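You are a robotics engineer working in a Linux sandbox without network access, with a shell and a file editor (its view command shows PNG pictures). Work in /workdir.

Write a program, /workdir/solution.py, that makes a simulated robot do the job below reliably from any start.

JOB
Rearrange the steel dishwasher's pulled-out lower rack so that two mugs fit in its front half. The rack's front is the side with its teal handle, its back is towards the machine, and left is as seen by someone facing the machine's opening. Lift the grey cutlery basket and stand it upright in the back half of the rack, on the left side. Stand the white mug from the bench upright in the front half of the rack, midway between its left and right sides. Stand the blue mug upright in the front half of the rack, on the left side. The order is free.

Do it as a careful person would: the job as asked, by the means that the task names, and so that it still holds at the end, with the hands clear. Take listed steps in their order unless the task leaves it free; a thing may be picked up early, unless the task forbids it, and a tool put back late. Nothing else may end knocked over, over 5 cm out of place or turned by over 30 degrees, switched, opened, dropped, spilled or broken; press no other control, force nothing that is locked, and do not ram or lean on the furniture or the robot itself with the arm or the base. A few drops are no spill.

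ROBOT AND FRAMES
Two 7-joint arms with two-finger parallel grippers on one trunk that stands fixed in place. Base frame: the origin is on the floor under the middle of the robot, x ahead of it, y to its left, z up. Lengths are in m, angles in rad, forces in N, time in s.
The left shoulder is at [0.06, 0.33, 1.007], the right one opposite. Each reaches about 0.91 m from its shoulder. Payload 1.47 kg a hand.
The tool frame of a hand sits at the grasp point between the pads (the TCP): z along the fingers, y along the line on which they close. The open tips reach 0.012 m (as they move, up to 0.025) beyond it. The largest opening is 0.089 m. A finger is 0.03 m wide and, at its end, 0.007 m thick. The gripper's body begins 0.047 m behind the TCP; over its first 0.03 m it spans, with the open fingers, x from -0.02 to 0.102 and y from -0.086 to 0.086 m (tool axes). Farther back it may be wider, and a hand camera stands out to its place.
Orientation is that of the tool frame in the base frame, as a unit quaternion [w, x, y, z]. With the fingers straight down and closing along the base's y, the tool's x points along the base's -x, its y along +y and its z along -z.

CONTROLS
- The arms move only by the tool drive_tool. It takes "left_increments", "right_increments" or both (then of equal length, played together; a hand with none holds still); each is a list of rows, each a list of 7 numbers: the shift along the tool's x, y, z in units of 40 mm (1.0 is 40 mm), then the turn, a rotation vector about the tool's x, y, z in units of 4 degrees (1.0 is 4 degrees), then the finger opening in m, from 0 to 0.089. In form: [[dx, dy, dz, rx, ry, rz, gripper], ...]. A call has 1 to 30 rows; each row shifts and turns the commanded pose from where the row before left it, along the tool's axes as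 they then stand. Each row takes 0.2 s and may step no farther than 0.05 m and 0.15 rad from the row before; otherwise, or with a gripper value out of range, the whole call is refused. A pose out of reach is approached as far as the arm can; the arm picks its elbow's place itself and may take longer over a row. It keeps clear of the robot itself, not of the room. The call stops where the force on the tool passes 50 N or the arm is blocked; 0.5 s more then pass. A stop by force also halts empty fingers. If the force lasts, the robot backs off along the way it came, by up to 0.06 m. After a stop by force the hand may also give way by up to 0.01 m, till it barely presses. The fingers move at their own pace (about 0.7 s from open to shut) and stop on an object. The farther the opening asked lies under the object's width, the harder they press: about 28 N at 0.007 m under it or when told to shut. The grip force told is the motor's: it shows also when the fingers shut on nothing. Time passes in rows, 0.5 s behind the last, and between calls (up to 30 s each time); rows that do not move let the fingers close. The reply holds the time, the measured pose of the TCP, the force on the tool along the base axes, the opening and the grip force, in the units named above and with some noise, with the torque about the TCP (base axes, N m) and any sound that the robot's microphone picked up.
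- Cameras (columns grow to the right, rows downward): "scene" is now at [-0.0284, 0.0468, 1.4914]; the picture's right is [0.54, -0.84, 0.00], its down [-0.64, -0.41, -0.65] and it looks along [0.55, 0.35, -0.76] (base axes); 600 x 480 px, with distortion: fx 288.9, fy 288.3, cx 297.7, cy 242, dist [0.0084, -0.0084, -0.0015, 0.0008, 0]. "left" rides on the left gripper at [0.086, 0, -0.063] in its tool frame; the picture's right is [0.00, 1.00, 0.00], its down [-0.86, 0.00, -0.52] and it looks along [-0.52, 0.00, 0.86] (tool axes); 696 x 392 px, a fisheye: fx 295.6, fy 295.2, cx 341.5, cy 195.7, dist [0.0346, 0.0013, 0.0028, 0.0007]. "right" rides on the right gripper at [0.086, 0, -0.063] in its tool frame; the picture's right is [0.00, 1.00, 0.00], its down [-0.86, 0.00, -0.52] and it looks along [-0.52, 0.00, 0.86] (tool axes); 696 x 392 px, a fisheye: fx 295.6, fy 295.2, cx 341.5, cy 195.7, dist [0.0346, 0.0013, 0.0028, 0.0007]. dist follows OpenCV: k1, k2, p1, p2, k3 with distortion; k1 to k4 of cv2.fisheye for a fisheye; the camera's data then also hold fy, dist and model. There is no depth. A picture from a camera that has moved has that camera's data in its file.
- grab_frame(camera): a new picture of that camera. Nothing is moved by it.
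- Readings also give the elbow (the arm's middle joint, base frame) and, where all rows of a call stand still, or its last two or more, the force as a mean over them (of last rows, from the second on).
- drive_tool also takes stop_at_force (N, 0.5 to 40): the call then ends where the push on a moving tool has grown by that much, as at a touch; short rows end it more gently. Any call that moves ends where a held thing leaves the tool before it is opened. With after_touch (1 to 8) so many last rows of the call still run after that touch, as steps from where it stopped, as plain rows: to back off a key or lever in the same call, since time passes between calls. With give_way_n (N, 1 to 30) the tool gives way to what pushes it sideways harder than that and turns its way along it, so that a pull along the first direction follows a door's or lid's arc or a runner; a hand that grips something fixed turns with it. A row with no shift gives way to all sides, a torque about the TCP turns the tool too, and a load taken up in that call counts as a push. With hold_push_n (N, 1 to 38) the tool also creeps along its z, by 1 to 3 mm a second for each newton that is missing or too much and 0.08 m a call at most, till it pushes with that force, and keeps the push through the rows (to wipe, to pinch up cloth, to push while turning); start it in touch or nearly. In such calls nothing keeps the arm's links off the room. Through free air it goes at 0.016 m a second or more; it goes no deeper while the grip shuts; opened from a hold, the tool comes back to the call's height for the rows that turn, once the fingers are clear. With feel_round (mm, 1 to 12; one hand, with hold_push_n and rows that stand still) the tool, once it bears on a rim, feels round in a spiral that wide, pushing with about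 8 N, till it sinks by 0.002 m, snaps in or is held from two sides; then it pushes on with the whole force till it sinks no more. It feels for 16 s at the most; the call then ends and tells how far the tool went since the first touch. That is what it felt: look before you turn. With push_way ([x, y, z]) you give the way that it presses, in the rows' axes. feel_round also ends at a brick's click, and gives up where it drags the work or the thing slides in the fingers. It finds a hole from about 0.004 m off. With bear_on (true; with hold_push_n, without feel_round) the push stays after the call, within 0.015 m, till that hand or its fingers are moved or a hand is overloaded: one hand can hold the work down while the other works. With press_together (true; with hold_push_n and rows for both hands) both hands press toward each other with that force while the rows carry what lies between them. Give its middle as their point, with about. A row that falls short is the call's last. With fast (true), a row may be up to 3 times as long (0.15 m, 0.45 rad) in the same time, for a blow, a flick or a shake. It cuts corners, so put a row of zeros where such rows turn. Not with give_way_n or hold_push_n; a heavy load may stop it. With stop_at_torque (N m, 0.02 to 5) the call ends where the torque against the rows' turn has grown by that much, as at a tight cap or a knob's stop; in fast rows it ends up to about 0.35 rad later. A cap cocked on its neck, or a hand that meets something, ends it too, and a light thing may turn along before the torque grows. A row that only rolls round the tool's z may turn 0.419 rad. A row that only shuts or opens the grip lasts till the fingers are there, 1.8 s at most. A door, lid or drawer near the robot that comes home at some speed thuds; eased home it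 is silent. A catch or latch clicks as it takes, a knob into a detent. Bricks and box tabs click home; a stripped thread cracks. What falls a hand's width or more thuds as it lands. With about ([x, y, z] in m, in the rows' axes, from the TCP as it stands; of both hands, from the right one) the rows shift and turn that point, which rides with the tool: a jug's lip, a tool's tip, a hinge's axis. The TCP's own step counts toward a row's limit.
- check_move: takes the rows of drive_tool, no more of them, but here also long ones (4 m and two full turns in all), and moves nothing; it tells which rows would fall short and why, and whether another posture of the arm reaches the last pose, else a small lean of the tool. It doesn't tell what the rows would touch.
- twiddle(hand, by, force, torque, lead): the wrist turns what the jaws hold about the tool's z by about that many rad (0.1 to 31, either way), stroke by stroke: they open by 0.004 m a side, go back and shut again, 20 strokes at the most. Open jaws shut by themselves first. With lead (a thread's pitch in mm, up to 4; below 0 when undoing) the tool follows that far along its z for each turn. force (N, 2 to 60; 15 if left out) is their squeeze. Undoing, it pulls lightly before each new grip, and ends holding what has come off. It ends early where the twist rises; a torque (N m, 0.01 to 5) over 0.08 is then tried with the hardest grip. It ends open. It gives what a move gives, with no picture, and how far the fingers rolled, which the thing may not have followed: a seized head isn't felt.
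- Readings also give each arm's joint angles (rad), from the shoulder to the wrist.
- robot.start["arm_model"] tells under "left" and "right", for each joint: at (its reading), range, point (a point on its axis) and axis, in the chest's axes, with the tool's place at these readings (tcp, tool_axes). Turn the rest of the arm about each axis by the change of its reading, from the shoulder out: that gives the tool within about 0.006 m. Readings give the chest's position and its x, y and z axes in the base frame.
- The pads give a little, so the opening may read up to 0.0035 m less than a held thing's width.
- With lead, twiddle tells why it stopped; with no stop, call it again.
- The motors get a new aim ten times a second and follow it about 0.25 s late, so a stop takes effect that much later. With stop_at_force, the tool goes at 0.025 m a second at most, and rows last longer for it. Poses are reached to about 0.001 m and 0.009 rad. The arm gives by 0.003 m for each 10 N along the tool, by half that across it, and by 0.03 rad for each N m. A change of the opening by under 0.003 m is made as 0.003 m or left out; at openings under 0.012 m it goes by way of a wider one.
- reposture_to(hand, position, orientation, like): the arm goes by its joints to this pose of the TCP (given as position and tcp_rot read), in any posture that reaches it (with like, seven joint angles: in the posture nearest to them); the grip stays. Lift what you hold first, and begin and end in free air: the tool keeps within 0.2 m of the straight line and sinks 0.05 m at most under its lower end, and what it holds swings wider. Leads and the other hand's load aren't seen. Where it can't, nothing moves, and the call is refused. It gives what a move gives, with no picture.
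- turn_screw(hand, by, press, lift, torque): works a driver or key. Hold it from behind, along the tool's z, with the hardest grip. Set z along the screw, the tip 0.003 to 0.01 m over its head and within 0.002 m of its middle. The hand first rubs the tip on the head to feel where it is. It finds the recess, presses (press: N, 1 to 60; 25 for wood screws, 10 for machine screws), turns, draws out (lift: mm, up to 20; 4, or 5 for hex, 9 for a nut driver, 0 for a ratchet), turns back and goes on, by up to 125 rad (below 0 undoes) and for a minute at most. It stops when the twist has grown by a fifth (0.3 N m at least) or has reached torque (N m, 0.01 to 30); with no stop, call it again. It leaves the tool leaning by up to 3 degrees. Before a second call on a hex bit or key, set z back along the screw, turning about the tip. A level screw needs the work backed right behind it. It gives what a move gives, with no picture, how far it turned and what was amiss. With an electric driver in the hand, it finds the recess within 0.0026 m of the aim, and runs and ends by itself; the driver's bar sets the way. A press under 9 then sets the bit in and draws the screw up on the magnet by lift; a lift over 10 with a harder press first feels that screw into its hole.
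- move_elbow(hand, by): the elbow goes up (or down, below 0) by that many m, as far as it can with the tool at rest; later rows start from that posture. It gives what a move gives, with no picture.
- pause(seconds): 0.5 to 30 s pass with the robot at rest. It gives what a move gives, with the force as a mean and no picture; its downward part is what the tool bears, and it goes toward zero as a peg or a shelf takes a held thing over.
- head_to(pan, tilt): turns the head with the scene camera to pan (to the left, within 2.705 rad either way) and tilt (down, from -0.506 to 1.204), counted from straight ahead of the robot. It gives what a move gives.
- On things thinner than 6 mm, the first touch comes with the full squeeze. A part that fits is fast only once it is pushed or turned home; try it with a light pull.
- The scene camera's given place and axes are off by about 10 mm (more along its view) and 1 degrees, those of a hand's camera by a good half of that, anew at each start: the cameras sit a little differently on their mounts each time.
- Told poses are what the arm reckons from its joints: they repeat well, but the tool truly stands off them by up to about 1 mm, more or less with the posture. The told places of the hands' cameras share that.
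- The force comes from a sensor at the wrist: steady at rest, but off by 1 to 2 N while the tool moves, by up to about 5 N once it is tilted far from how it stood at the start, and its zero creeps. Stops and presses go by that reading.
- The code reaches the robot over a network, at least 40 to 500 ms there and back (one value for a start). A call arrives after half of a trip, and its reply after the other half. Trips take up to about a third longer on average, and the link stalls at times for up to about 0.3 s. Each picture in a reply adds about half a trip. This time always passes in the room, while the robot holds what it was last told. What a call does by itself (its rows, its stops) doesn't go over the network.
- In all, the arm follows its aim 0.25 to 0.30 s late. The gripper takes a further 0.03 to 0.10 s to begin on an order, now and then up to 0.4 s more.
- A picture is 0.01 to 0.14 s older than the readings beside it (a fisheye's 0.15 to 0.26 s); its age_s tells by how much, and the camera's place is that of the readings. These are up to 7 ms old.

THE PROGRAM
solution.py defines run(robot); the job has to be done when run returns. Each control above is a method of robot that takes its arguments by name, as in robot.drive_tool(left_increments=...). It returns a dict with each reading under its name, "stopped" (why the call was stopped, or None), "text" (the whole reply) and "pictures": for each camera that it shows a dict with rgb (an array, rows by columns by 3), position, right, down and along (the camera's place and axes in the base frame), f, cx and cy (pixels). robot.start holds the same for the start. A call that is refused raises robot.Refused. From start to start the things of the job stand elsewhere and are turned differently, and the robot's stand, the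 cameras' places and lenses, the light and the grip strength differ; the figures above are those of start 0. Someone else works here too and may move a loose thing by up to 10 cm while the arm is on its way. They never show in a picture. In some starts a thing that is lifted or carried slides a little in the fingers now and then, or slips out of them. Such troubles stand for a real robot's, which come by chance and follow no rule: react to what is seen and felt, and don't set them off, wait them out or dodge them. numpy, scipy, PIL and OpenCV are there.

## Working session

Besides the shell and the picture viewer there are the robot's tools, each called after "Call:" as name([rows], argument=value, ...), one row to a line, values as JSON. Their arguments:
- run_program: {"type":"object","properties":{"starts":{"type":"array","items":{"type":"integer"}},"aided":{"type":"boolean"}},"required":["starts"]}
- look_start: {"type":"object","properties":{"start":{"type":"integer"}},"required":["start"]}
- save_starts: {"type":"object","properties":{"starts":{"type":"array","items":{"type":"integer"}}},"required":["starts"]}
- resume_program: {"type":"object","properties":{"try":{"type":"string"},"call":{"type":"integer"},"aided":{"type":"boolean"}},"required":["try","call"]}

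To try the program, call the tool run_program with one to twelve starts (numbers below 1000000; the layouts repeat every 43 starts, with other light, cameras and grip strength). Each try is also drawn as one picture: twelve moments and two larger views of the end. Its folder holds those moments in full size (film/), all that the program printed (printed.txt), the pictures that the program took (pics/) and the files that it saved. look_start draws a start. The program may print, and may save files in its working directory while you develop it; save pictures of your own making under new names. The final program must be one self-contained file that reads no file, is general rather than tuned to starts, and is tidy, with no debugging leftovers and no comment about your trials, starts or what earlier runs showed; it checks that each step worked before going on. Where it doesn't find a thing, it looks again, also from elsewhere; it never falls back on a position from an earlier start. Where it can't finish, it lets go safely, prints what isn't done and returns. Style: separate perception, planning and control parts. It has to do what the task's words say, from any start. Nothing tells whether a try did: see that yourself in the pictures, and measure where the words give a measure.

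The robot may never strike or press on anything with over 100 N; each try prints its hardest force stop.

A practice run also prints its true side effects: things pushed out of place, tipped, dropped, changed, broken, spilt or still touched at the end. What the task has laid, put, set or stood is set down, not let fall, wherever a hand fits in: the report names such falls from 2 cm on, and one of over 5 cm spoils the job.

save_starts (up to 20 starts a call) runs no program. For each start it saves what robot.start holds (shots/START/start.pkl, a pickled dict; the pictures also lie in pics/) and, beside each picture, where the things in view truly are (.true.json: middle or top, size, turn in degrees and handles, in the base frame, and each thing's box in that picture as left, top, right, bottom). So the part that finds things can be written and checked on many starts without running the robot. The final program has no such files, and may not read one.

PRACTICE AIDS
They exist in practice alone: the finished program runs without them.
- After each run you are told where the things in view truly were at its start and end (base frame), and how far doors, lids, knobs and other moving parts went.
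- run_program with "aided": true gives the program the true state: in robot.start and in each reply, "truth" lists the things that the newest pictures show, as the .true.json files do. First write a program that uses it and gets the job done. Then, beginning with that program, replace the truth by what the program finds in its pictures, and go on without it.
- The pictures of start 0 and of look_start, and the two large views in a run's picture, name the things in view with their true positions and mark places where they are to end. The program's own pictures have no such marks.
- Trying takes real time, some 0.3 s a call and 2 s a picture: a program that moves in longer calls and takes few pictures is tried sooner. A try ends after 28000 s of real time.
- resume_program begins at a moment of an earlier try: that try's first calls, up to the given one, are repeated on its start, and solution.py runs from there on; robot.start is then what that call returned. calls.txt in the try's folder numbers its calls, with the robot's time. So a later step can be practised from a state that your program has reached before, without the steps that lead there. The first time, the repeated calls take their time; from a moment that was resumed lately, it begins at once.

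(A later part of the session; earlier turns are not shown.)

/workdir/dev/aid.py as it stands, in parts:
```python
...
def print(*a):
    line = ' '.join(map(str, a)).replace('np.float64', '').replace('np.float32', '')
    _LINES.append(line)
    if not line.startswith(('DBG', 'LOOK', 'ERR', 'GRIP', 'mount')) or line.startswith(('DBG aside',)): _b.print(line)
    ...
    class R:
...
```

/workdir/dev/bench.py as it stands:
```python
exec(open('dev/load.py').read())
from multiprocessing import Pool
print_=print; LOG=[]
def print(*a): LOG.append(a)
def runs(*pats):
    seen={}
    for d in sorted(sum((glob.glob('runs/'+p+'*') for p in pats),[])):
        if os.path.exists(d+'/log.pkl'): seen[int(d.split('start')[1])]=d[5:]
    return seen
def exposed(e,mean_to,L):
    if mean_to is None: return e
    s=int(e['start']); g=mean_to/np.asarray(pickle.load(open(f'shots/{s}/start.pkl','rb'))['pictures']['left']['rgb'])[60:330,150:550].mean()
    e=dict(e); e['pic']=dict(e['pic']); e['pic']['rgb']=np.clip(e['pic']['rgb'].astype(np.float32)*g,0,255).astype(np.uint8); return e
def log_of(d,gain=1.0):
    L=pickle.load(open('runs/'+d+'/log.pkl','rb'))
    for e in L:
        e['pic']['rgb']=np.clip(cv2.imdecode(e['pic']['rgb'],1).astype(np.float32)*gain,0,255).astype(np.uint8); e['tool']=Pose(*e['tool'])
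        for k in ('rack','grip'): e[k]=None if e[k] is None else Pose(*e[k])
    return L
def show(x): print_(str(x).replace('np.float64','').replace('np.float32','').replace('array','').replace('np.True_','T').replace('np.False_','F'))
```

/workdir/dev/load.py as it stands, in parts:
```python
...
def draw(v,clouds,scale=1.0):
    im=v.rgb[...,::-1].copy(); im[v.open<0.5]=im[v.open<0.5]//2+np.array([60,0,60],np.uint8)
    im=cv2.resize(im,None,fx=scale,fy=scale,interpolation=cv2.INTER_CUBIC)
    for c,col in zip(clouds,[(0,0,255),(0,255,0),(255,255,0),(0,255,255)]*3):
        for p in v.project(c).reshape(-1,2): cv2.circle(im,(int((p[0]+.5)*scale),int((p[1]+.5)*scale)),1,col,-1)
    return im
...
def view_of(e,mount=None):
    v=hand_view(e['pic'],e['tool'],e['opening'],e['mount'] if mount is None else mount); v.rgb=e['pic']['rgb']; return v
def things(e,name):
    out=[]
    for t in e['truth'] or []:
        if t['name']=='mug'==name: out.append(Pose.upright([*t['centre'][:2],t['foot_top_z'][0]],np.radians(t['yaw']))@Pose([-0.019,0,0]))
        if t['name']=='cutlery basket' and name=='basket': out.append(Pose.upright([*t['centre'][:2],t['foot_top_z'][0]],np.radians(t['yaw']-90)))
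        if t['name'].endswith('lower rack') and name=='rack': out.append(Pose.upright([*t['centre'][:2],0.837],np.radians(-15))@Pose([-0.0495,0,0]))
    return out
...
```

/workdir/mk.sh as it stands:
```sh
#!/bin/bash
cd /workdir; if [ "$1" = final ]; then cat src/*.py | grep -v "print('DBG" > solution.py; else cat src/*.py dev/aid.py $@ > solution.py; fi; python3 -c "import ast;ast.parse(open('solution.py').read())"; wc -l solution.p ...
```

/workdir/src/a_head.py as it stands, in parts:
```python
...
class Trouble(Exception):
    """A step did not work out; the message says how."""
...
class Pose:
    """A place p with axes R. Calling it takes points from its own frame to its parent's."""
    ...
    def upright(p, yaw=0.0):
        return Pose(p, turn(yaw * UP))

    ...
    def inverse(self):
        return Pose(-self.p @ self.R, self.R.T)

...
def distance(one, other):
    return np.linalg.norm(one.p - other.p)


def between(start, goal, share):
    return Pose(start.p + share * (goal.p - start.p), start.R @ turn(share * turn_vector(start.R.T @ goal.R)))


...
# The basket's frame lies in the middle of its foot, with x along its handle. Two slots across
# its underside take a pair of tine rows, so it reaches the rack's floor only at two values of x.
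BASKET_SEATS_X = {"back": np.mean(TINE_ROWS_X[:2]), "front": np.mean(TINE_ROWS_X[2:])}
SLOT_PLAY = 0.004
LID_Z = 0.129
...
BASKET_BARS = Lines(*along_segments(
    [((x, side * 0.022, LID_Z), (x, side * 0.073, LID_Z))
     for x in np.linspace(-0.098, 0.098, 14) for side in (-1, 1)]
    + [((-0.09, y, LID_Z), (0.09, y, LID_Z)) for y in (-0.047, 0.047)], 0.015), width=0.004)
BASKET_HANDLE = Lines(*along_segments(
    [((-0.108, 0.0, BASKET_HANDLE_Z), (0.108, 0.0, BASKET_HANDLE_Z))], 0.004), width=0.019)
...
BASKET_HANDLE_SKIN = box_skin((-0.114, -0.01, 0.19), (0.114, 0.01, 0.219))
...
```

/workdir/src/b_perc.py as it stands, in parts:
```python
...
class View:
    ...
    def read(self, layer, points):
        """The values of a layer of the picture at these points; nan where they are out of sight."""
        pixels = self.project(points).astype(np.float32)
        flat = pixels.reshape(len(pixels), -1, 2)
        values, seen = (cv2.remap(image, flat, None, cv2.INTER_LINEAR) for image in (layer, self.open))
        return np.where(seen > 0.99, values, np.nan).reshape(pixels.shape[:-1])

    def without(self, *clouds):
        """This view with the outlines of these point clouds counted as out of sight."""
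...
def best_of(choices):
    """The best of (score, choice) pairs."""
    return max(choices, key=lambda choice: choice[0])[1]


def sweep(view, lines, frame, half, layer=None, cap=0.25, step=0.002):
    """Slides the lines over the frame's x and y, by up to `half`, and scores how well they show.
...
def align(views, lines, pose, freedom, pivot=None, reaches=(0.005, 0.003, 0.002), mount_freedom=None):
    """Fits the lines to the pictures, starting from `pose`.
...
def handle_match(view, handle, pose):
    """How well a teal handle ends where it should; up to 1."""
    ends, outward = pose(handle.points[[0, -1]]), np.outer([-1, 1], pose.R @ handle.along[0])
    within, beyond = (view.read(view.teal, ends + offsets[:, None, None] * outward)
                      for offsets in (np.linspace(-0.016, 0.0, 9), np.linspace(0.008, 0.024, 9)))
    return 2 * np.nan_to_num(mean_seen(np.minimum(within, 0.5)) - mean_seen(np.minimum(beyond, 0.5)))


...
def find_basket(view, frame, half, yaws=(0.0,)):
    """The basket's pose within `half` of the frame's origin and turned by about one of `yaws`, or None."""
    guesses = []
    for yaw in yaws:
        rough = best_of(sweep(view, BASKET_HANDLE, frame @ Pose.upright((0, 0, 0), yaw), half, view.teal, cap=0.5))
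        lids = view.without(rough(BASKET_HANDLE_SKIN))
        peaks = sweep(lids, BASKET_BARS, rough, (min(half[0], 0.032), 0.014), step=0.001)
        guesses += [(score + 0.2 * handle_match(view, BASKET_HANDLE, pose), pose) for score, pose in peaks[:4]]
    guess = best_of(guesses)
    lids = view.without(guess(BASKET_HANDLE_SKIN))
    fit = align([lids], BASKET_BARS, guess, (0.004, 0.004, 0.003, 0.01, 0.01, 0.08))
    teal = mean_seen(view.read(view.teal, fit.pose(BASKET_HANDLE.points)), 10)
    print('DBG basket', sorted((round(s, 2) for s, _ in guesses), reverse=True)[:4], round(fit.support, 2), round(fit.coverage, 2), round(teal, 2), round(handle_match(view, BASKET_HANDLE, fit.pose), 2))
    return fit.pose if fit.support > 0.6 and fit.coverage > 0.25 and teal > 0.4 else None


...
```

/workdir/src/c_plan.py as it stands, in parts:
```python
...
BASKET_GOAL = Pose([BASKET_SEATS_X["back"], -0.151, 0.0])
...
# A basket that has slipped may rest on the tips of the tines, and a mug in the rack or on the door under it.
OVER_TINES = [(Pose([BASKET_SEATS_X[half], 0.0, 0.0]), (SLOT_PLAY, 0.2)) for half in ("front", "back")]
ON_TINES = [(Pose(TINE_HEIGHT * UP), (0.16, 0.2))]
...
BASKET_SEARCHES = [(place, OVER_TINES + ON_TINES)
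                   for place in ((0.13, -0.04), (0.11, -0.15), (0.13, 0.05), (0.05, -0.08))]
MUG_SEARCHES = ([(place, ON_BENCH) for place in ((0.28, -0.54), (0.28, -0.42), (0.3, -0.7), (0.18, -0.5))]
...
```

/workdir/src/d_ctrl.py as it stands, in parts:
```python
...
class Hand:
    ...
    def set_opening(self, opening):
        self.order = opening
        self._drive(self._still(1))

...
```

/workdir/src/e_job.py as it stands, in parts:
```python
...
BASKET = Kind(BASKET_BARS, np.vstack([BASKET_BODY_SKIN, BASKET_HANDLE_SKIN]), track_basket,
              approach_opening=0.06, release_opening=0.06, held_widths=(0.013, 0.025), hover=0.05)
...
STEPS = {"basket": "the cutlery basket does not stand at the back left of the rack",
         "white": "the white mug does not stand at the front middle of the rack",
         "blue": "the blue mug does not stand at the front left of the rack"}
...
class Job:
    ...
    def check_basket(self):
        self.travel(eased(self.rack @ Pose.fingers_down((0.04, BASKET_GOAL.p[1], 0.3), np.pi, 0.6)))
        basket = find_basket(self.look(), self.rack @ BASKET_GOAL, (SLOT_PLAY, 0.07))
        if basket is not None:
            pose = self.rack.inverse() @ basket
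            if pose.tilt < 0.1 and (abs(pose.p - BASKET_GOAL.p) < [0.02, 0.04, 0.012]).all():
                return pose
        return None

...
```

View /workdir/v/a.png

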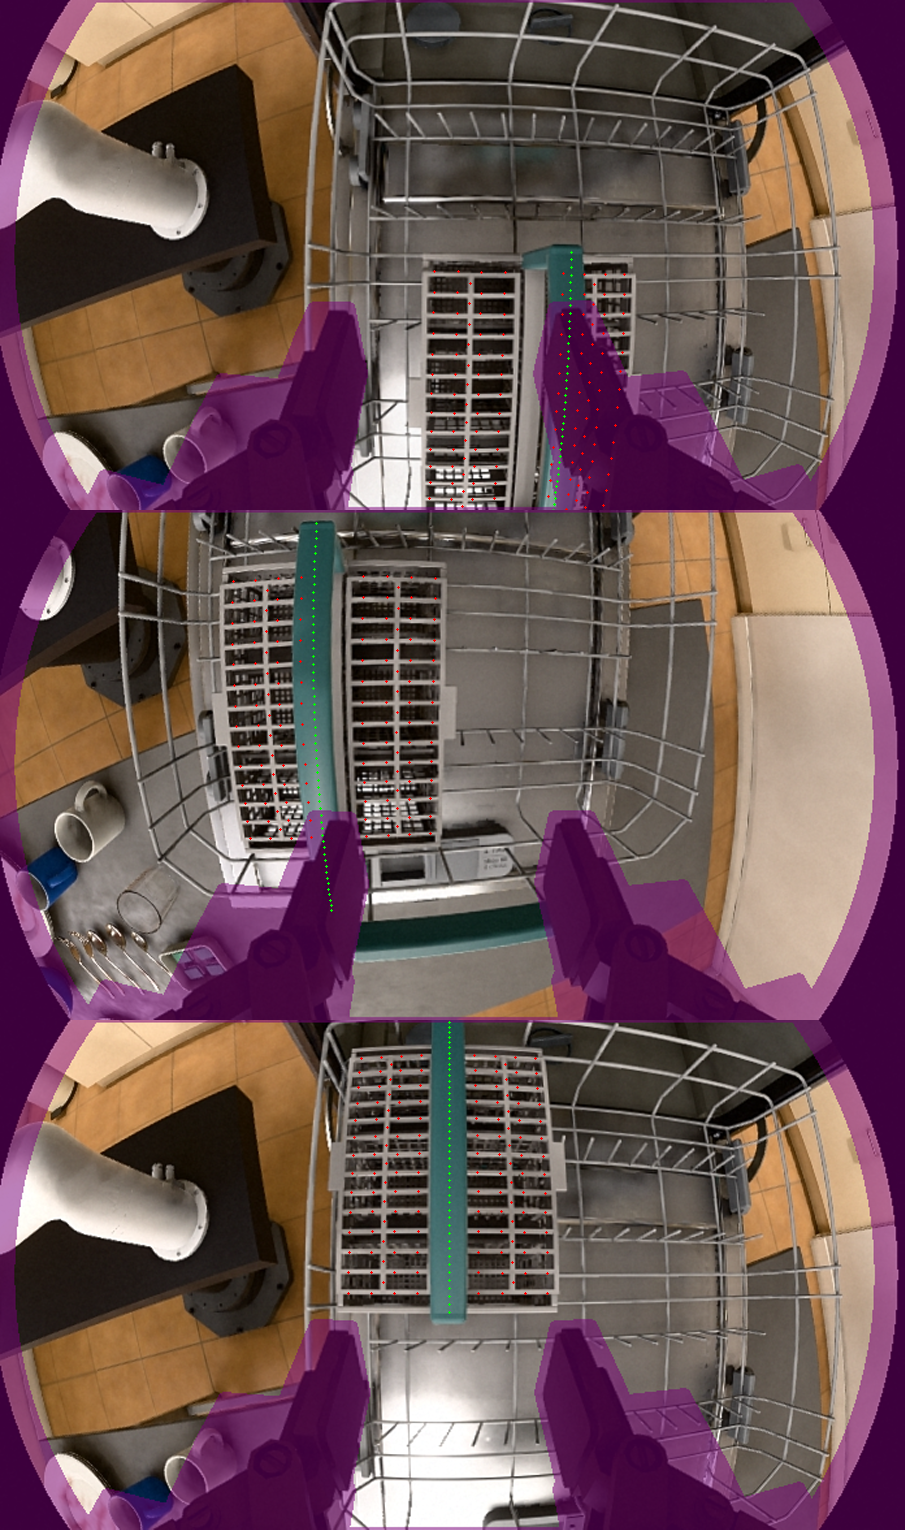

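```bash
cd /workdir && cat > dev/t33.py <<'E'
exec(open('dev/bench.py').read())
def fb(view, frame, half, yaws, bars_half):
    guesses = []
    for yaw in yaws:
        rough = best_of(sweep(view, BASKET_HANDLE, frame @ Pose.upright((0, 0, 0), yaw), half, view.teal, cap=0.5))
        lids = view.without(rough(BASKET_HANDLE_SKIN))
        peaks = sweep(lids, BASKET_BARS, rough, (bars_half, 0.014), step=0.001)
        guesses += [(score + 0.2 * handle_match(view, BASKET_HANDLE, pose), pose) for score, pose in peaks[:4]]
    guess = best_of(guesses)
    sc=max(s for s,_ in guesses); second=max([s for s,p in guesses if distance(p,guess)>0.009],default=-9)
    lids = view.without(guess(BASKET_HANDLE_SKIN))
    fit = align([lids], BASKET_BARS, guess, (0.004, 0.004, 0.003, 0.01, 0.01, 0.08))
    return fit,sc,second
def one(d):
    out=[]
    L=log_of(d)
    for i,e in enumerate(L):
        if not e['tag'].startswith(('locate_basket','check_basket')): continue
        b=things(e,'basket')
        if not b: continue
        t=e['rack'].inverse()@b[0]; v=view_of(e)
        if e['tag'].startswith('check'):
            if distance(t,BASKET_GOAL)>0.05: continue
            fr,hy,yaws=BASKET_GOAL,0.07,(0.,)
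        else:
            fr,hy,yaws=Pose([BASKET_SEATS_X['front' if t.p[0]>0 else 'back'],0,0]),0.2,np.radians([0,-4,4])
        row=[]
        for hx,bh in ((0.004,0.004),(0.0,0.012),(0.0,0.032)):
            fit,sc,sec=fb(v,e['rack']@fr,(hx,hy),yaws,bh)
            row.append((round(1000*((e['rack'].inverse()@fit.pose).p[0]-t.p[0]),1),round(float(sc),2),round(float(sc-sec),2)))
        out.append((d,i,e['tag'][:5],round(1000*(t.p[0]-fr.p[0]),1),row))
    return out
ds=[d[5:] for d in sorted(glob.glob('runs/02[2-9]*')) if os.path.exists(d+'/log.pkl')]
with Pool(os.cpu_count()) as p: R=sum(p.map(one,ds),[])
show(len(R))
for k in range(3):
    for tag in ('locat','check'):
        rr=[r[4][k] for r in R if r[2]==tag]; a=np.array(rr)
        show((k,tag,len(a),'bad',int((abs(a[:,0])>6).sum()),'min score',np.sort(a[:,1])[:4],'min gap',np.sort(a[:,2])[:6]))
for r in R:
    if any(abs(x[0])>6 for x in r[4]) or r[4][1][2]<0.12: show(r)
show(sorted(r[3] for r in R)[:5]+sorted(r[3] for r in R)[-5:])
E
time python3 dev/t33.py
```

```text
110
(0, 'locat', 38, 'bad', 1, 'min score', ([0.  , 0.52, 0.52, 0.57]), 'min gap', ([0.17, 0.29, 0.3 , 0.34, 0.34, 0.35]))
(0, 'check', 72, 'bad', 0, 'min score', ([-0.15,  0.07,  0.22,  0.27]), 'min gap', ([0.31, 0.52, 0.54, 0.55, 0.55, 0.55]))
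(1, 'locat', 38, 'bad', 0, 'min score', ([0.54, 0.57, 0.61, 0.61]), 'min gap', ([0.06, 0.22, 0.25, 0.27, 0.28, 0.29]))
(1, 'check', 72, 'bad', 0, 'min score', ([0.92, 0.93, 0.93, 0.94]), 'min gap', ([0.1 , 0.11, 0.11, 0.11, 0.11, 0.11]))
(2, 'locat', 38, 'bad', 3, 'min score', ([0.55, 0.6 , 0.61, 0.61]), 'min gap', ([0.  , 0.01, 0.01, 0.02, 0.04, 0.04]))
(2, 'check', 72, 'bad', 0, 'min score', ([0.92, 0.93, 0.93, 0.94]), 'min gap', ([0.1 , 0.1 , 0.11, 0.11, 0.11, 0.11]))
('026_start64', 12, 'check', (-1.8), [((1.5), 0.79, 0.64), ((1.3), 1.03, 0.11), ((1.3), 1.03, 0.11)])
('026_start64', 36, 'check', (-2.1), [((1.4), 0.55, 0.58), ((1.4), 1.04, 0.11), ((1.4), 1.04, 0.11)])
('026_start99', 36, 'check', (-2.0), [((0.6), 0.55, 0.65), ((0.7), 1.02, 0.1), ((0.7), 1.02, 0.1)])
('027_start22', 5, 'locat', (-0.6), [((0.6), 0.52, 0.37), ((0.7), 0.54, 0.35), ((32.0), 0.55, 0.01)])
('028_start20', 12, 'check', (-3.2), [((1.8), -0.15, 0.31), ((1.7), 1.05, 0.11), ((1.7), 1.05, 0.11)])
('028_start20', 42, 'check', (-2.2), [((1.7), 1.01, 0.64), ((1.5), 1.03, 0.11), ((1.5), 1.03, 0.11)])
('028_start43', 5, 'locat', (0.1), [((0.4), 0.57, 0.41), ((0.4), 0.57, 0.22), ((-14.4), 0.6, 0.02)])
('028_start44', 35, 'check', (-0.9), [((-1.5), 0.84, 0.59), ((-1.4), 1.03, 0.11), ((-1.4), 1.03, 0.11)])
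('029_start50', 10, 'locat', (2.4), [((-13.4), 0.0, 0.17), ((1.8), 0.62, 0.06), ((1.8), 0.62, 0.01)])
('029_start52', 12, 'check', (-3.8), [((1.5), 0.22, 0.55), ((1.4), 1.03, 0.11), ((1.4), 1.03, 0.11)])
('029_start72', 46, 'check', (-4.6), [((2.4), 0.9, 0.68), ((2.3), 1.0, 0.11), ((2.3), 1.0, 0.11)])
('029_start86', 5, 'locat', (-0.3), [((2.3), 0.52, 0.29), ((2.3), 0.61, 0.25), ((-12.5), 0.61, 0.0)])
[(-6.2), (-4.6), (-4.2), (-4.1), (-4.0), (1.8), (2.4), (2.6), (8.0), (8.5)]
real	0m16.212s
user	0m29.760s
sys	0m1.063s
```

```bash
cd /workdir && cat > dev/t34.py <<'E'
exec(open('dev/bench.py').read())
ims=[]
for d in ('029_start50','029_start86','029_start48','029_start51','027_start22','028_start43'):
    L=log_of(d); e=[e for e in L if e['tag'].startswith('locate_basket')][0]; v=view_of(e); b=things(e,'basket')[0]
    t=e['rack'].inverse()@e['tool']; show((d,t.p,t.R[:,2],round(handle_match(v,BASKET_HANDLE,b),2)))
    ims.append(draw(v,[b(BASKET_HANDLE.points)],0.9))
cv2.imwrite('v/a.png',np.vstack([np.hstack(ims[i:i+2]) for i in (0,2,4)]))
E
python3 dev/t34.py
```

```text
('029_start50', ([ 0.1308, -0.0396,  0.3202]), ([-0.2649,  0.1747, -0.9483]), (0.53))
('029_start86', ([ 0.1301, -0.0399,  0.3191]), ([-0.2236,  0.1956, -0.9548]), (0.3))
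('029_start48', ([ 0.1304, -0.0403,  0.3203]), ([-0.338 ,  0.0004, -0.9411]), (0.77))
('029_start51', ([ 0.1304, -0.04  ,  0.3191]), ([-0.3412, -0.0021, -0.94  ]), (0.66))
('027_start22', ([ 0.1295, -0.0399,  0.3205]), ([-0.235 ,  0.1786, -0.9555]), (-0.08))
('028_start43', ([ 0.1303, -0.0405,  0.3203]), ([-0.2266,  0.1919, -0.9549]), (0.23))
```

View /workdir/v/a.png

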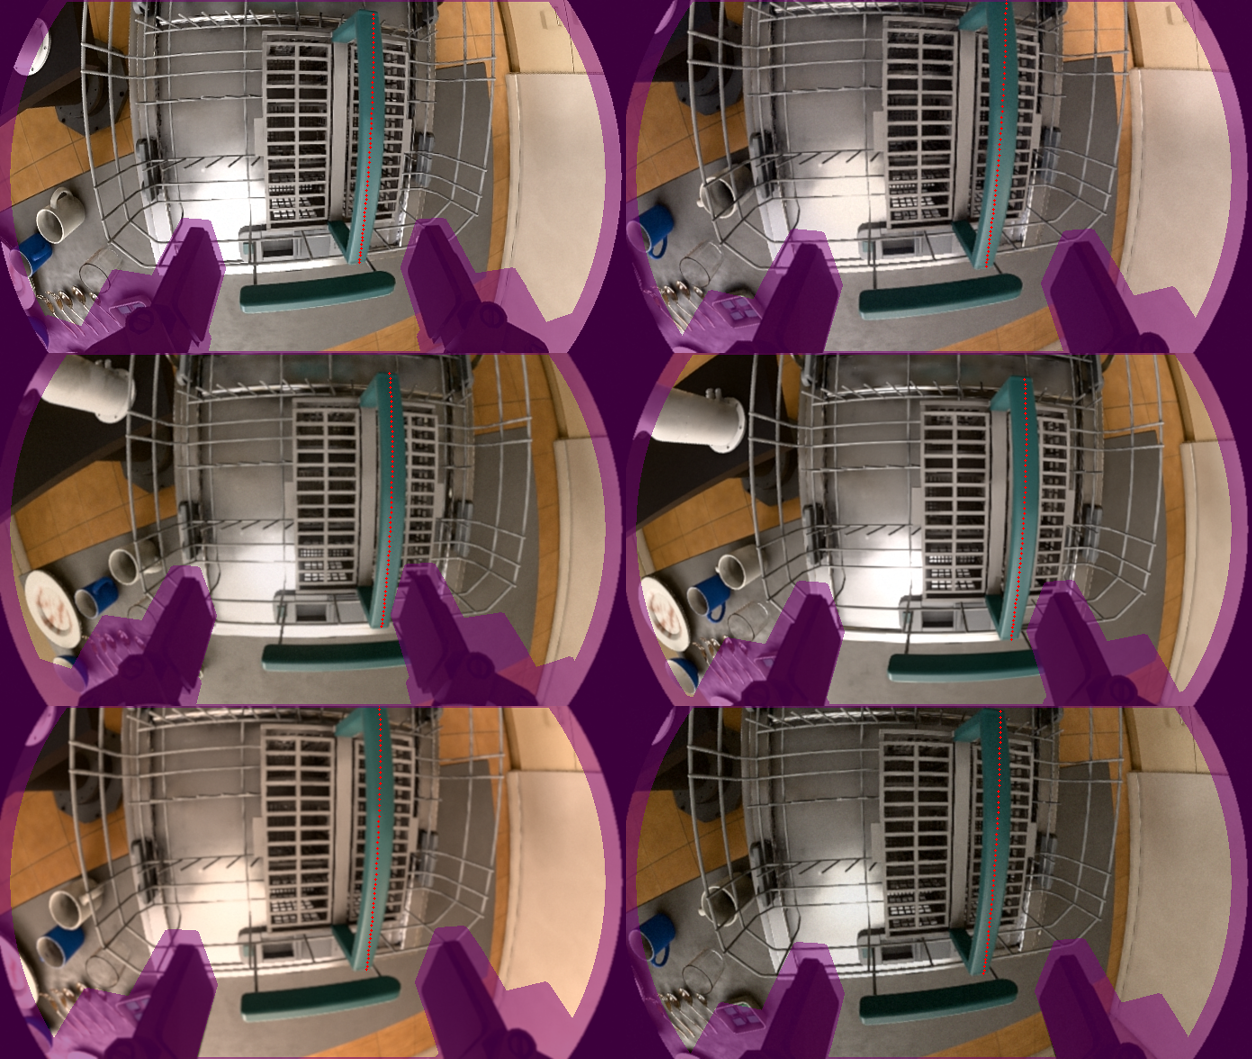

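```bash
cd /workdir && python3 - <<'E'
import re
def sub(f,a,b):
    s=open(f).read(); assert s.count(a)==1,(f,a); open(f,'w').write(s.replace(a,b))
sub('src/a_head.py','SLOT_PLAY = 0.004','SLOT_PLAY = 0.012')
sub('src/a_head.py',"# its underside take a pair of tine rows, so it reaches the rack's floor only at two values of x.","# its underside take a pair of tine rows, so it reaches the rack's floor only near two values of x.")
sub('src/b_perc.py','(min(half[0], 0.032), 0.014)','(np.clip(half[0], SLOT_PLAY, 0.032), 0.014)')
sub('src/c_plan.py','(SLOT_PLAY, 0.2)','(0.0, 0.2)')
sub('src/c_plan.py','((0.13, -0.04), (0.11, -0.15), (0.13, 0.05), (0.05, -0.08))','((0.09, -0.04), (0.09, -0.15), (0.11, 0.05), (0.05, -0.08))')
sub('src/e_job.py','(SLOT_PLAY, 0.07)','(0.0, 0.07)')
E
ls dev/e*.py; cat dev/e20.py; cat runs/029_start50/calls.txt | sed -n 20,50p | cut -c1-150
```

```text
dev/e1.py
dev/e2.py
dev/e20.py
dev/e3.py
dev/e4.py
dev/e5.py
dev/e6.py
dev/e7.py
dev/e8.py
def _run(robot):
    job = Job(robot)
    other = Hand(robot, "right"); other.move(Pose(PARKING_POINT, other.pose.R))
    job.rest()
    for p, yaw, lean in (((0.52, 0.55, 1.2), 0, 0.3), ((0.45, 0.65, 1.2), 30, 0.35)):
        job.roll_and_go(eased(Pose.fingers_down(p, np.radians(yaw), lean))); job.look()
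20 35.0 s reposture_to
21 35.2 s grab_frame
22 36.9 s reposture_to
23 37.1 s grab_frame
24 39.4 s reposture_to
25 39.7 s grab_frame
26 41.2 s drive_tool
27 42.6 s reposture_to
28 42.9 s grab_frame
29 45.9 s drive_tool
30 46.1 s grab_frame
31 47.6 s drive_tool
32 50.2 s drive_tool
33 50.4 s grab_frame
34 52.5 s reposture_to
35 53.8 s drive_tool
36 55.5 s drive_tool
37 56.9 s reposture_to
38 58.0 s reposture_to
39 58.3 s grab_frame
40 59.8 s reposture_to
41 61.3 s reposture_to
42 61.5 s grab_frame
43 62.6 s drive_tool
44 64.1 s reposture_to
45 65.2 s reposture_to
46 65.5 s grab_frame
47 68.5 s drive_tool
48 68.7 s grab_frame
49 70.2 s drive_tool
50 72.5 s drive_tool
```

```bash
cd /workdir && cat > dev/e21.py <<'E'
_carry = Job.carry
_done = []
def _c(self, route):
    if self.held is BASKET and not _done:
        _done.append(1)
        share = (int(np.asarray(self.robot.start['pictures']['left']['rgb']).sum()) % 97) / 110
        print('test drop at share', round(share, 2))
        _carry(self, [route[0], between(route[0], route[1], share)])
        self.hand.set_opening(0.06)
        raise Trouble("test drop")
    _carry(self, route)
Job.carry = _c
for _n in ('white', 'blue'): STEPS.pop(_n)
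E
./mk.sh dev/e21.py
```

```text
1366 solution.py
```

Call:
run_program(starts=[55,56,57,58,59,60], aided=true)

```text
start 55: the program ran to its end; ended at 342 s after 233 calls; force stops 0; side effects: basket was dropped, not set down; cutlery basket was let fall 5 cm into its place; picture: runs/030_start55/film.png
truly, at the start (base frame, m): cutlery basket middle [0.414, 0.804, 0.946], turned 75.0 degrees; lower rack back left spot top [0.174, 0.678, 0.837], turned 75.0 degrees; mug middle [0.424, 0.253, 0.757], turned -158.0 degrees; mug middle [0.488, 0.087, 0.757], turned 63.0 degrees; lower rack front left spot top [0.367, 0.627, 0.837], turned 75.0 degrees; left basket lid middle [0.401, 0.757, 0.965], turned to -0.0 degrees (shut 0.0, open 86.0); steel dishwasher lower rack middle [0.358, 0.79, 0.88], slid to 0.525 (shut 0.0, open 0.525); right basket lid middle [0.426, 0.851, 0.965], turned to -0.0 degrees (shut 0.0, open 86.0); steel dishwasher door middle [0.384, 0.783, 0.764], turned to 90.0 degrees (shut 0.0, open 90.0); steel dishwasher salt cap middle [-0.067, 0.727, 0.778], turned 90.0 degrees
truly, at the end (base frame, m): cutlery basket middle [0.321, 0.651, 0.979], turned 75.0 degrees; mug middle [0.424, 0.253, 0.757], turned -158.0 degrees; mug middle [0.488, 0.087, 0.757], turned 63.0 degrees; left basket lid middle [0.315, 0.602, 0.995], turned to -0.0 degrees (shut 0.0, open 86.0); right basket lid middle [0.34, 0.696, 0.995], turned to -0.0 degrees (shut 0.0, open 86.0); steel dishwasher cover release key middle [0.598, 0.635, 0.812], slid to -0.0 (shut 0.0, open 0.002)
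truly, parts that move: left basket lid turns from 0 (shut) to 86 (open) degrees: -0 at the start, -0 to -0 on the way, -0 at the end; steel dishwasher lower rack slides from 0 (shut) to 525 (open) mm: 525 at the start, 525 to 525 on the way, 525 at the end; right basket lid turns from 0 (shut) to 86 (open) degrees: -0 at the start, -0 to -0 on the way, -0 at the end; steel dishwasher door turns from 0 (shut) to 90 (open) degrees: 90 at the start, 90 to 90 on the way, 90 at the end; steel dishwasher cover release key slides from 0 (shut) to 2 (open) mm: -0 at the start, -0 to -0 on the way, -0 at the end; steel dishwasher tablet cover slides from 0 (shut) to 66 (open) mm: 66 at the start, 66 to 66 on the way, 66 at the end
test drop at share 0.4
basket: test drop
taking it back: it would not stand at its place
basket: it was not found
basket: it was not found
basket: it was not found
basket: it was not found
basket: it was not found
Not done: the cutlery basket does not stand at the back left of the rack.

start 56: the program ran to its end; ended at 312 s after 237 calls; force stops 0; side effects: basket tipped; picture: runs/030_start56/film.png
truly, at the start (base frame, m): cutlery basket middle [0.414, 0.754, 0.946], turned 75.0 degrees; lower rack back left spot top [0.173, 0.628, 0.837], turned 75.0 degrees; mug middle [0.441, 0.281, 0.757], turned 28.0 degrees; mug middle [0.482, 0.102, 0.757], turned 154.0 degrees; lower rack front left spot top [0.367, 0.577, 0.837], turned 75.0 degrees; left basket lid middle [0.401, 0.707, 0.965], turned to -0.0 degrees (shut 0.0, open 86.0); right basket lid middle [0.426, 0.801, 0.965], turned to -0.0 degrees (shut 0.0, open 86.0); steel dishwasher lower rack middle [0.357, 0.74, 0.88], slid to 0.525 (shut 0.0, open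 0.525); steel dishwasher upper rack middle [-0.155, 0.826, 1.185], slid to 0.0 (shut 0.0, open 0.44)
truly, at the end (base frame, m): cutlery basket middle [0.264, 0.611, 1.007], turned 73.0 degrees; mug middle [0.441, 0.281, 0.757], turned 28.0 degrees; mug middle [0.482, 0.102, 0.757], turned 154.0 degrees; lower rack front left spot top [0.367, 0.577, 0.837], turned 75.0 degrees; left basket lid middle [0.261, 0.562, 1.023], turned to -0.0 degrees (shut 0.0, open 86.0); right basket lid middle [0.289, 0.655, 1.02], turned to -0.0 degrees (shut 0.0, open 86.0); steel dishwasher cover release key middle [0.597, 0.585, 0.812], slid to -0.0 (shut 0.0, open 0.002); steel dishwasher lower rack middle [0.357, 0.74, 0.88], slid to 0.525 (shut 0.0, open 0.525); steel dishwasher tablet cover middle [0.627, 0.697, 0.814], slid to 0.066 (shut 0.0, open 0.066)
truly, parts that move: left basket lid turns from 0 (shut) to 86 (open) degrees: -0 at the start, -0 to -0 on the way, -0 at the end; right basket lid turns from 0 (shut) to 86 (open) degrees: -0 at the start, -0 to -0 on the way, -0 at the end; steel dishwasher lower rack slides from 0 (shut) to 525 (open) mm: 525 at the start, 525 to 525 on the way, 525 at the end; steel dishwasher upper rack slides from 0 (shut) to 440 (open) mm: 0 at the start, 0 to 0 on the way, 0 at the end; steel dishwasher cover release key slides from 0 (shut) to 2 (open) mm: -0 at the start, -0 to -0 on the way, -0 at the end; steel dishwasher tablet cover slides from 0 (shut) to 66 (open) mm: 66 at the start, 66 to 66 on the way, 66 at the end; steel dishwasher door turns from 0 (shut) to 90 (open) degrees: 90 at the start, 90 to 90 on the way, 90 at the end
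test drop at share 0.84
basket: test drop
taking it back: it would not stand at its place
basket: it was not found
basket: it was not found
basket: it was not found
basket: it was not found
basket: it was not found
Not done: the cutlery basket does not stand at the back left of the rack.

start 57: the program ran to its end; ended at 465 s after 337 calls; force stops 2, the hardest at 50 N; side effects: none; picture: runs/030_start57/film.png
truly, at the start (base frame, m): cutlery basket middle [0.364, 0.804, 0.946], turned 75.0 degrees; lower rack back left spot top [0.124, 0.678, 0.837], turned 75.0 degrees; mug middle [0.376, 0.302, 0.757], turned -150.0 degrees; mug middle [0.425, 0.132, 0.757], turned -3.0 degrees; lower rack front left spot top [0.317, 0.627, 0.837], turned 75.0 degrees; left basket lid middle [0.351, 0.757, 0.965], turned to -0.0 degrees (shut 0.0, open 86.0); steel dishwasher upper rack middle [-0.205, 0.876, 1.185], slid to 0.0 (shut 0.0, open 0.44); steel dishwasher lower rack middle [0.308, 0.79, 0.88], slid to 0.525 (shut 0.0, open 0.525); right basket lid middle [0.376, 0.851, 0.965], turned to -0.0 degrees (shut 0.0, open 86.0); steel dishwasher salt cap middle [-0.117, 0.727, 0.778], turned 90.0 degrees; dinner plate middle [0.462, -0.146, 0.735], turned 130.0 degrees; dinner plate middle [0.461, -0.147, 0.729], turned 110.0 degrees; dinner plate middle [0.46, -0.148, 0.722], turned 90.0 degrees
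truly, at the end (base frame, m): cutlery basket middle [0.075, 0.694, 0.946], turned 75.0 degrees; mug middle [0.376, 0.302, 0.757], turned -150.0 degrees; mug middle [0.425, 0.132, 0.757], turned -3.0 degrees; lower rack front left spot top [0.261, 0.642, 0.837], turned 75.0 degrees; steel dishwasher cover release key middle [0.548, 0.635, 0.812], slid to -0.0 (shut 0.0, open 0.002); used tumbler middle [0.515, 0.292, 0.756], turned 90.0 degrees
truly, parts that move: left basket lid turns from 0 (shut) to 86 (open) degrees: -0 at the start, -0 to -0 on the way, -0 at the end; steel dishwasher upper rack slides from 0 (shut) to 440 (open) mm: 0 at the start, 0 to 0.3 on the way, -0 at the end; steel dishwasher lower rack slides from 0 (shut) to 525 (open) mm: 525 at the start, 362.9 to 525 on the way, 467.5 at the end; right basket lid turns from 0 (shut) to 86 (open) degrees: -0 at the start, -0 to -0 on the way, -0 at the end; steel dishwasher cover release key slides from 0 (shut) to 2 (open) mm: -0 at the start, -0 to -0 on the way, -0 at the end; steel dishwasher tablet cover slides from 0 (shut) to 66 (open) mm: 66 at the start, 66 to 66 on the way, 66 at the end; steel dishwasher door turns from 0 (shut) to 90 (open) degrees: 90 at the start, 90 to 90 on the way, 90 at the end; front cup shelf turns from 0 (shut) to 95 (open) degrees: -0 at the start, -0 to -0 on the way, -0 at the end
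test drop at share 0.23
basket: test drop
taking it back: it would not stand at its place
basket: it was not found
basket: it would not stand at its place
taking it back: it would not stand at its place
STOP 304.3 stopped (left hand): the force on the tool passed its limit at 50 N (the readings are from after the stop); the commanded pose is now the measured one [-0.0265 -0.1416  0.2949] [-2.492, -0.506, 0.728, 1.927, 0.157, 1.518, 1.061]
basket: stopped (left hand): the force on the tool passed its limit at 50 N (the readings are from after the stop); the commanded pose is now the measured one
taking it back: it would not stand at its place
STOP 371.5 stopped (left hand): the force on the tool passed its limit at 50 N (the readings are from after the stop); the commanded pose is now the measured one [-0.0262 -0.1412  0.2914] [-2.485, -0.513, 0.726, 1.939, 0.168, 1.513, 1.058]
basket: stopped (left hand): the force on the tool passed its limit at 50 N (the readings are from after the stop); the commanded pose is now the measured one
taking it back: it would not stand at its place

start 58: the program ran to its end; ended at 183 s after 121 calls; force stops 0; side effects: none; picture: runs/030_start58/film.png
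truly, at the start (base frame, m): cutlery basket middle [0.414, 0.754, 0.946], turned 75.0 degrees; lower rack back left spot top [0.174, 0.628, 0.837], turned 75.0 degrees; mug middle [0.424, 0.318, 0.757], turned 136.0 degrees; lower rack front middle spot top [0.407, 0.727, 0.837], turned 75.0 degrees; mug middle [0.45, 0.089, 0.757], turned 109.0 degrees; lower rack front left spot top [0.367, 0.577, 0.837], turned 75.0 degrees; left basket lid middle [0.401, 0.707, 0.965], turned to -0.0 degrees (shut 0.0, open 86.0); steel dishwasher lower rack middle [0.358, 0.74, 0.88], slid to 0.525 (shut 0.0, open 0.525); right basket lid middle [0.426, 0.801, 0.965], turned to -0.0 degrees (shut 0.0, open 86.0); steel dishwasher upper rack middle [-0.155, 0.826, 1.185], slid to 0.0 (shut 0.0, open 0.44); steel dishwasher door middle [0.384, 0.733, 0.764], turned to 90.0 degrees (shut 0.0, open 90.0); steel dishwasher salt cap middle [-0.067, 0.677, 0.778], turned 90.0 degrees; used tumbler middle [0.565, 0.187, 0.756], turned 90.0 degrees
truly, at the end (base frame, m): cutlery basket middle [0.17, 0.634, 0.946], turned 75.0 degrees; mug middle [0.424, 0.318, 0.757], turned 136.0 degrees; lower rack front middle spot top [0.407, 0.727, 0.837], turned 75.0 degrees; mug middle [0.45, 0.089, 0.757], turned 109.0 degrees; lower rack front left spot top [0.367, 0.577, 0.837], turned 75.0 degrees; steel dishwasher cover release key middle [0.598, 0.585, 0.812], slid to -0.0 (shut 0.0, open 0.002); steel dishwasher lower rack middle [0.358, 0.74, 0.88], slid to 0.5248 (shut 0.0, open 0.525); left basket lid middle [0.158, 0.587, 0.965], turned to -0.0 degrees (shut 0.0, open 86.0); steel dishwasher tablet cover middle [0.628, 0.697, 0.814], slid to 0.066 (shut 0.0, open 0.066);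 right basket lid middle [0.183, 0.681, 0.965], turned to -0.0 degrees (shut 0.0, open 86.0)
truly, parts that move: left basket lid turns from 0 (shut) to 86 (open) degrees: -0 at the start, -0 to -0 on the way, -0 at the end; steel dishwasher lower rack slides from 0 (shut) to 525 (open) mm: 525 at the start, 524.7 to 525 on the way, 524.8 at the end; right basket lid turns from 0 (shut) to 86 (open) degrees: -0 at the start, -0 to -0 on the way, -0 at the end; steel dishwasher upper rack slides from 0 (shut) to 440 (open) mm: 0 at the start, 0 to 0 on the way, 0 at the end; steel dishwasher door turns from 0 (shut) to 90 (open) degrees: 90 at the start, 90 to 90 on the way, 90 at the end; steel dishwasher cover release key slides from 0 (shut) to 2 (open) mm: -0 at the start, -0 to -0 on the way, -0 at the end; steel dishwasher tablet cover slides from 0 (shut) to 66 (open) mm: 66 at the start, 66 to 66 on the way, 66 at the end
test drop at share 0.04
basket: test drop
taking it back: it would not stand at its place

start 59: the program ran to its end; ended at 368 s after 235 calls; force stops 0; side effects: none; picture: runs/030_start59/film.png
truly, at the start (base frame, m): cutlery basket middle [0.414, 0.754, 0.946], turned 75.0 degrees; lower rack back left spot top [0.173, 0.628, 0.837], turned 75.0 degrees; mug middle [0.426, 0.343, 0.757], turned 166.0 degrees; mug middle [0.508, 0.031, 0.757], turned -90.0 degrees; lower rack front left spot top [0.367, 0.577, 0.837], turned 75.0 degrees; left basket lid middle [0.401, 0.707, 0.965], turned to -0.0 degrees (shut 0.0, open 86.0); steel dishwasher lower rack middle [0.357, 0.74, 0.88], slid to 0.525 (shut 0.0, open 0.525); right basket lid middle [0.426, 0.801, 0.965], turned to -0.0 degrees (shut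 0.0, open 86.0); steel dishwasher door middle [0.384, 0.733, 0.764], turned to 90.0 degrees (shut 0.0, open 90.0); steel dishwasher salt cap middle [-0.067, 0.677, 0.778], turned 90.0 degrees; used tumbler middle [0.565, 0.194, 0.756], turned 90.0 degrees; steel dishwasher filter middle [-0.033, 0.844, 0.736], turned 90.0 degrees
truly, at the end (base frame, m): cutlery basket middle [0.378, 0.626, 0.946], turned 74.0 degrees; lower rack back left spot top [0.173, 0.628, 0.837], turned 75.0 degrees; mug middle [0.426, 0.343, 0.757], turned 166.0 degrees; mug middle [0.508, 0.031, 0.757], turned -90.0 degrees; lower rack front left spot top [0.367, 0.577, 0.837], turned 75.0 degrees; left basket lid middle [0.365, 0.579, 0.965], turned to -0.0 degrees (shut 0.0, open 86.0); right basket lid middle [0.392, 0.672, 0.965], turned to -0.0 degrees (shut 0.0, open 86.0); steel dishwasher cover release key middle [0.597, 0.585, 0.812], slid to -0.0 (shut 0.0, open 0.002); steel dishwasher lower rack middle [0.357, 0.74, 0.88], slid to 0.5248 (shut 0.0, open 0.525); steel dishwasher tablet cover middle [0.627, 0.697, 0.814], slid to 0.066 (shut 0.0, open 0.066)
truly, parts that move: left basket lid turns from 0 (shut) to 86 (open) degrees: -0 at the start, -0 to -0 on the way, -0 at the end; steel dishwasher lower rack slides from 0 (shut) to 525 (open) mm: 525 at the start, 524.8 to 525 on the way, 524.8 at the end; right basket lid turns from 0 (shut) to 86 (open) degrees: -0 at the start, -0 to -0 on the way, -0 at the end; steel dishwasher door turns from 0 (shut) to 90 (open) degrees: 90 at the start, 90 to 90 on the way, 90 at the end; steel dishwasher cover release key slides from 0 (shut) to 2 (open) mm: -0 at the start, -0 to -0 on the way, -0 at the end; steel dishwasher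 tablet cover slides from 0 (shut) to 66 (open) mm: 66 at the start, 66 to 66 on the way, 66 at the end
test drop at share 0.03
basket: test drop
taking it back: it would not stand at its place
basket: it was not found
basket: it was not found
basket: it was not found
basket: it was not found
basket: it was not found
Not done: the cutlery basket does not stand at the back left of the rack.

start 60: the program ran to its end; ended at 146 s after 79 calls; force stops 0; side effects: basket was dropped, not set down; cutlery basket was let fall 5 cm into its place; picture: runs/030_start60/film.png
truly, at the start (base frame, m): cutlery basket middle [0.464, 0.804, 0.946], turned 75.0 degrees; lower rack back left spot top [0.224, 0.678, 0.837], turned 75.0 degrees; mug middle [0.463, 0.407, 0.757], turned -111.0 degrees; lower rack front middle spot top [0.457, 0.777, 0.837], turned 75.0 degrees; mug middle [0.483, 0.154, 0.757], turned 144.0 degrees; lower rack front left spot top [0.417, 0.627, 0.837], turned 75.0 degrees; left basket lid middle [0.451, 0.757, 0.965], turned to -0.0 degrees (shut 0.0, open 86.0); right basket lid middle [0.476, 0.851, 0.965], turned to -0.0 degrees (shut 0.0, open 86.0); steel dishwasher lower rack middle [0.408, 0.79, 0.88], slid to 0.525 (shut 0.0, open 0.525); steel dishwasher upper rack middle [-0.105, 0.876, 1.185], slid to 0.0 (shut 0.0, open 0.44); steel dishwasher door middle [0.434, 0.783, 0.764], turned to 90.0 degrees (shut 0.0, open 90.0); steel dishwasher salt cap middle [-0.017, 0.727, 0.778], turned 90.0 degrees
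truly, at the end (base frame, m): cutlery basket middle [0.275, 0.677, 0.979], turned 75.0 degrees; mug middle [0.463, 0.407, 0.757], turned -111.0 degrees; lower rack front middle spot top [0.456, 0.777, 0.837], turned 75.0 degrees; mug middle [0.483, 0.154, 0.757], turned 144.0 degrees; lower rack front left spot top [0.416, 0.627, 0.837], turned 75.0 degrees; left basket lid middle [0.256, 0.632, 0.995], turned to -0.0 degrees (shut 0.0, open 86.0); right basket lid middle [0.281, 0.726, 0.995], turned to -0.0 degrees (shut 0.0, open 86.0); steel dishwasher cover release key middle [0.648, 0.635, 0.812], slid to -0.0 (shut 0.0, open 0.002); used tumbler middle [0.615, 0.324, 0.756], turned 90.0 degrees; steel dishwasher lower rack middle [0.407, 0.79, 0.88], slid to 0.5244 (shut 0.0, open 0.525)
truly, parts that move: left basket lid turns from 0 (shut) to 86 (open) degrees: -0 at the start, -0 to -0 on the way, -0 at the end; right basket lid turns from 0 (shut) to 86 (open) degrees: -0 at the start, -0 to -0 on the way, -0 at the end; steel dishwasher lower rack slides from 0 (shut) to 525 (open) mm: 525 at the start, 524.4 to 525 on the way, 524.4 at the end; steel dishwasher upper rack slides from 0 (shut) to 440 (open) mm: 0 at the start, 0 to 0 on the way, 0 at the end; steel dishwasher door turns from 0 (shut) to 90 (open) degrees: 90 at the start, 90 to 90 on the way, 90 at the end; steel dishwasher cover release key slides from 0 (shut) to 2 (open) mm: -0 at the start, -0 to -0 on the way, -0 at the end; steel dishwasher tablet cover slides from 0 (shut) to 66 (open) mm: 66 at the start, 66 to 66 on the way, 66 at the end
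test drop at share 0.51
basket: test drop
taking it back: it would not stand at its place
STOP 103.7 stopped in row 29 (left hand): the arm was blocked (forearm on something outside); the commanded pose is now the measured one [0.1013 0.0333 0.0361] [-0.274, 0.637, -0.682, 1.635, 0.316, 0.866, 1.876]
stopped: stopped in row 29 (left hand): the arm was blocked (forearm on something outside); the commanded pose is now the measured one
taking it back: it would not stand at its place
STOP 141.0 stopped in row 30 (left hand): the arm was blocked (forearm on something outside); the commanded pose is now the measured one [0.1043 0.0396 0.0285] [-0.372, 0.62, -0.557, 1.637, 0.232, 0.813, 1.929]
stopped: stopped in row 30 (left hand): the arm was blocked (forearm on something outside); the commanded pose is now the measured one
Not done: the cutlery basket does not stand at the back left of the rack.
```

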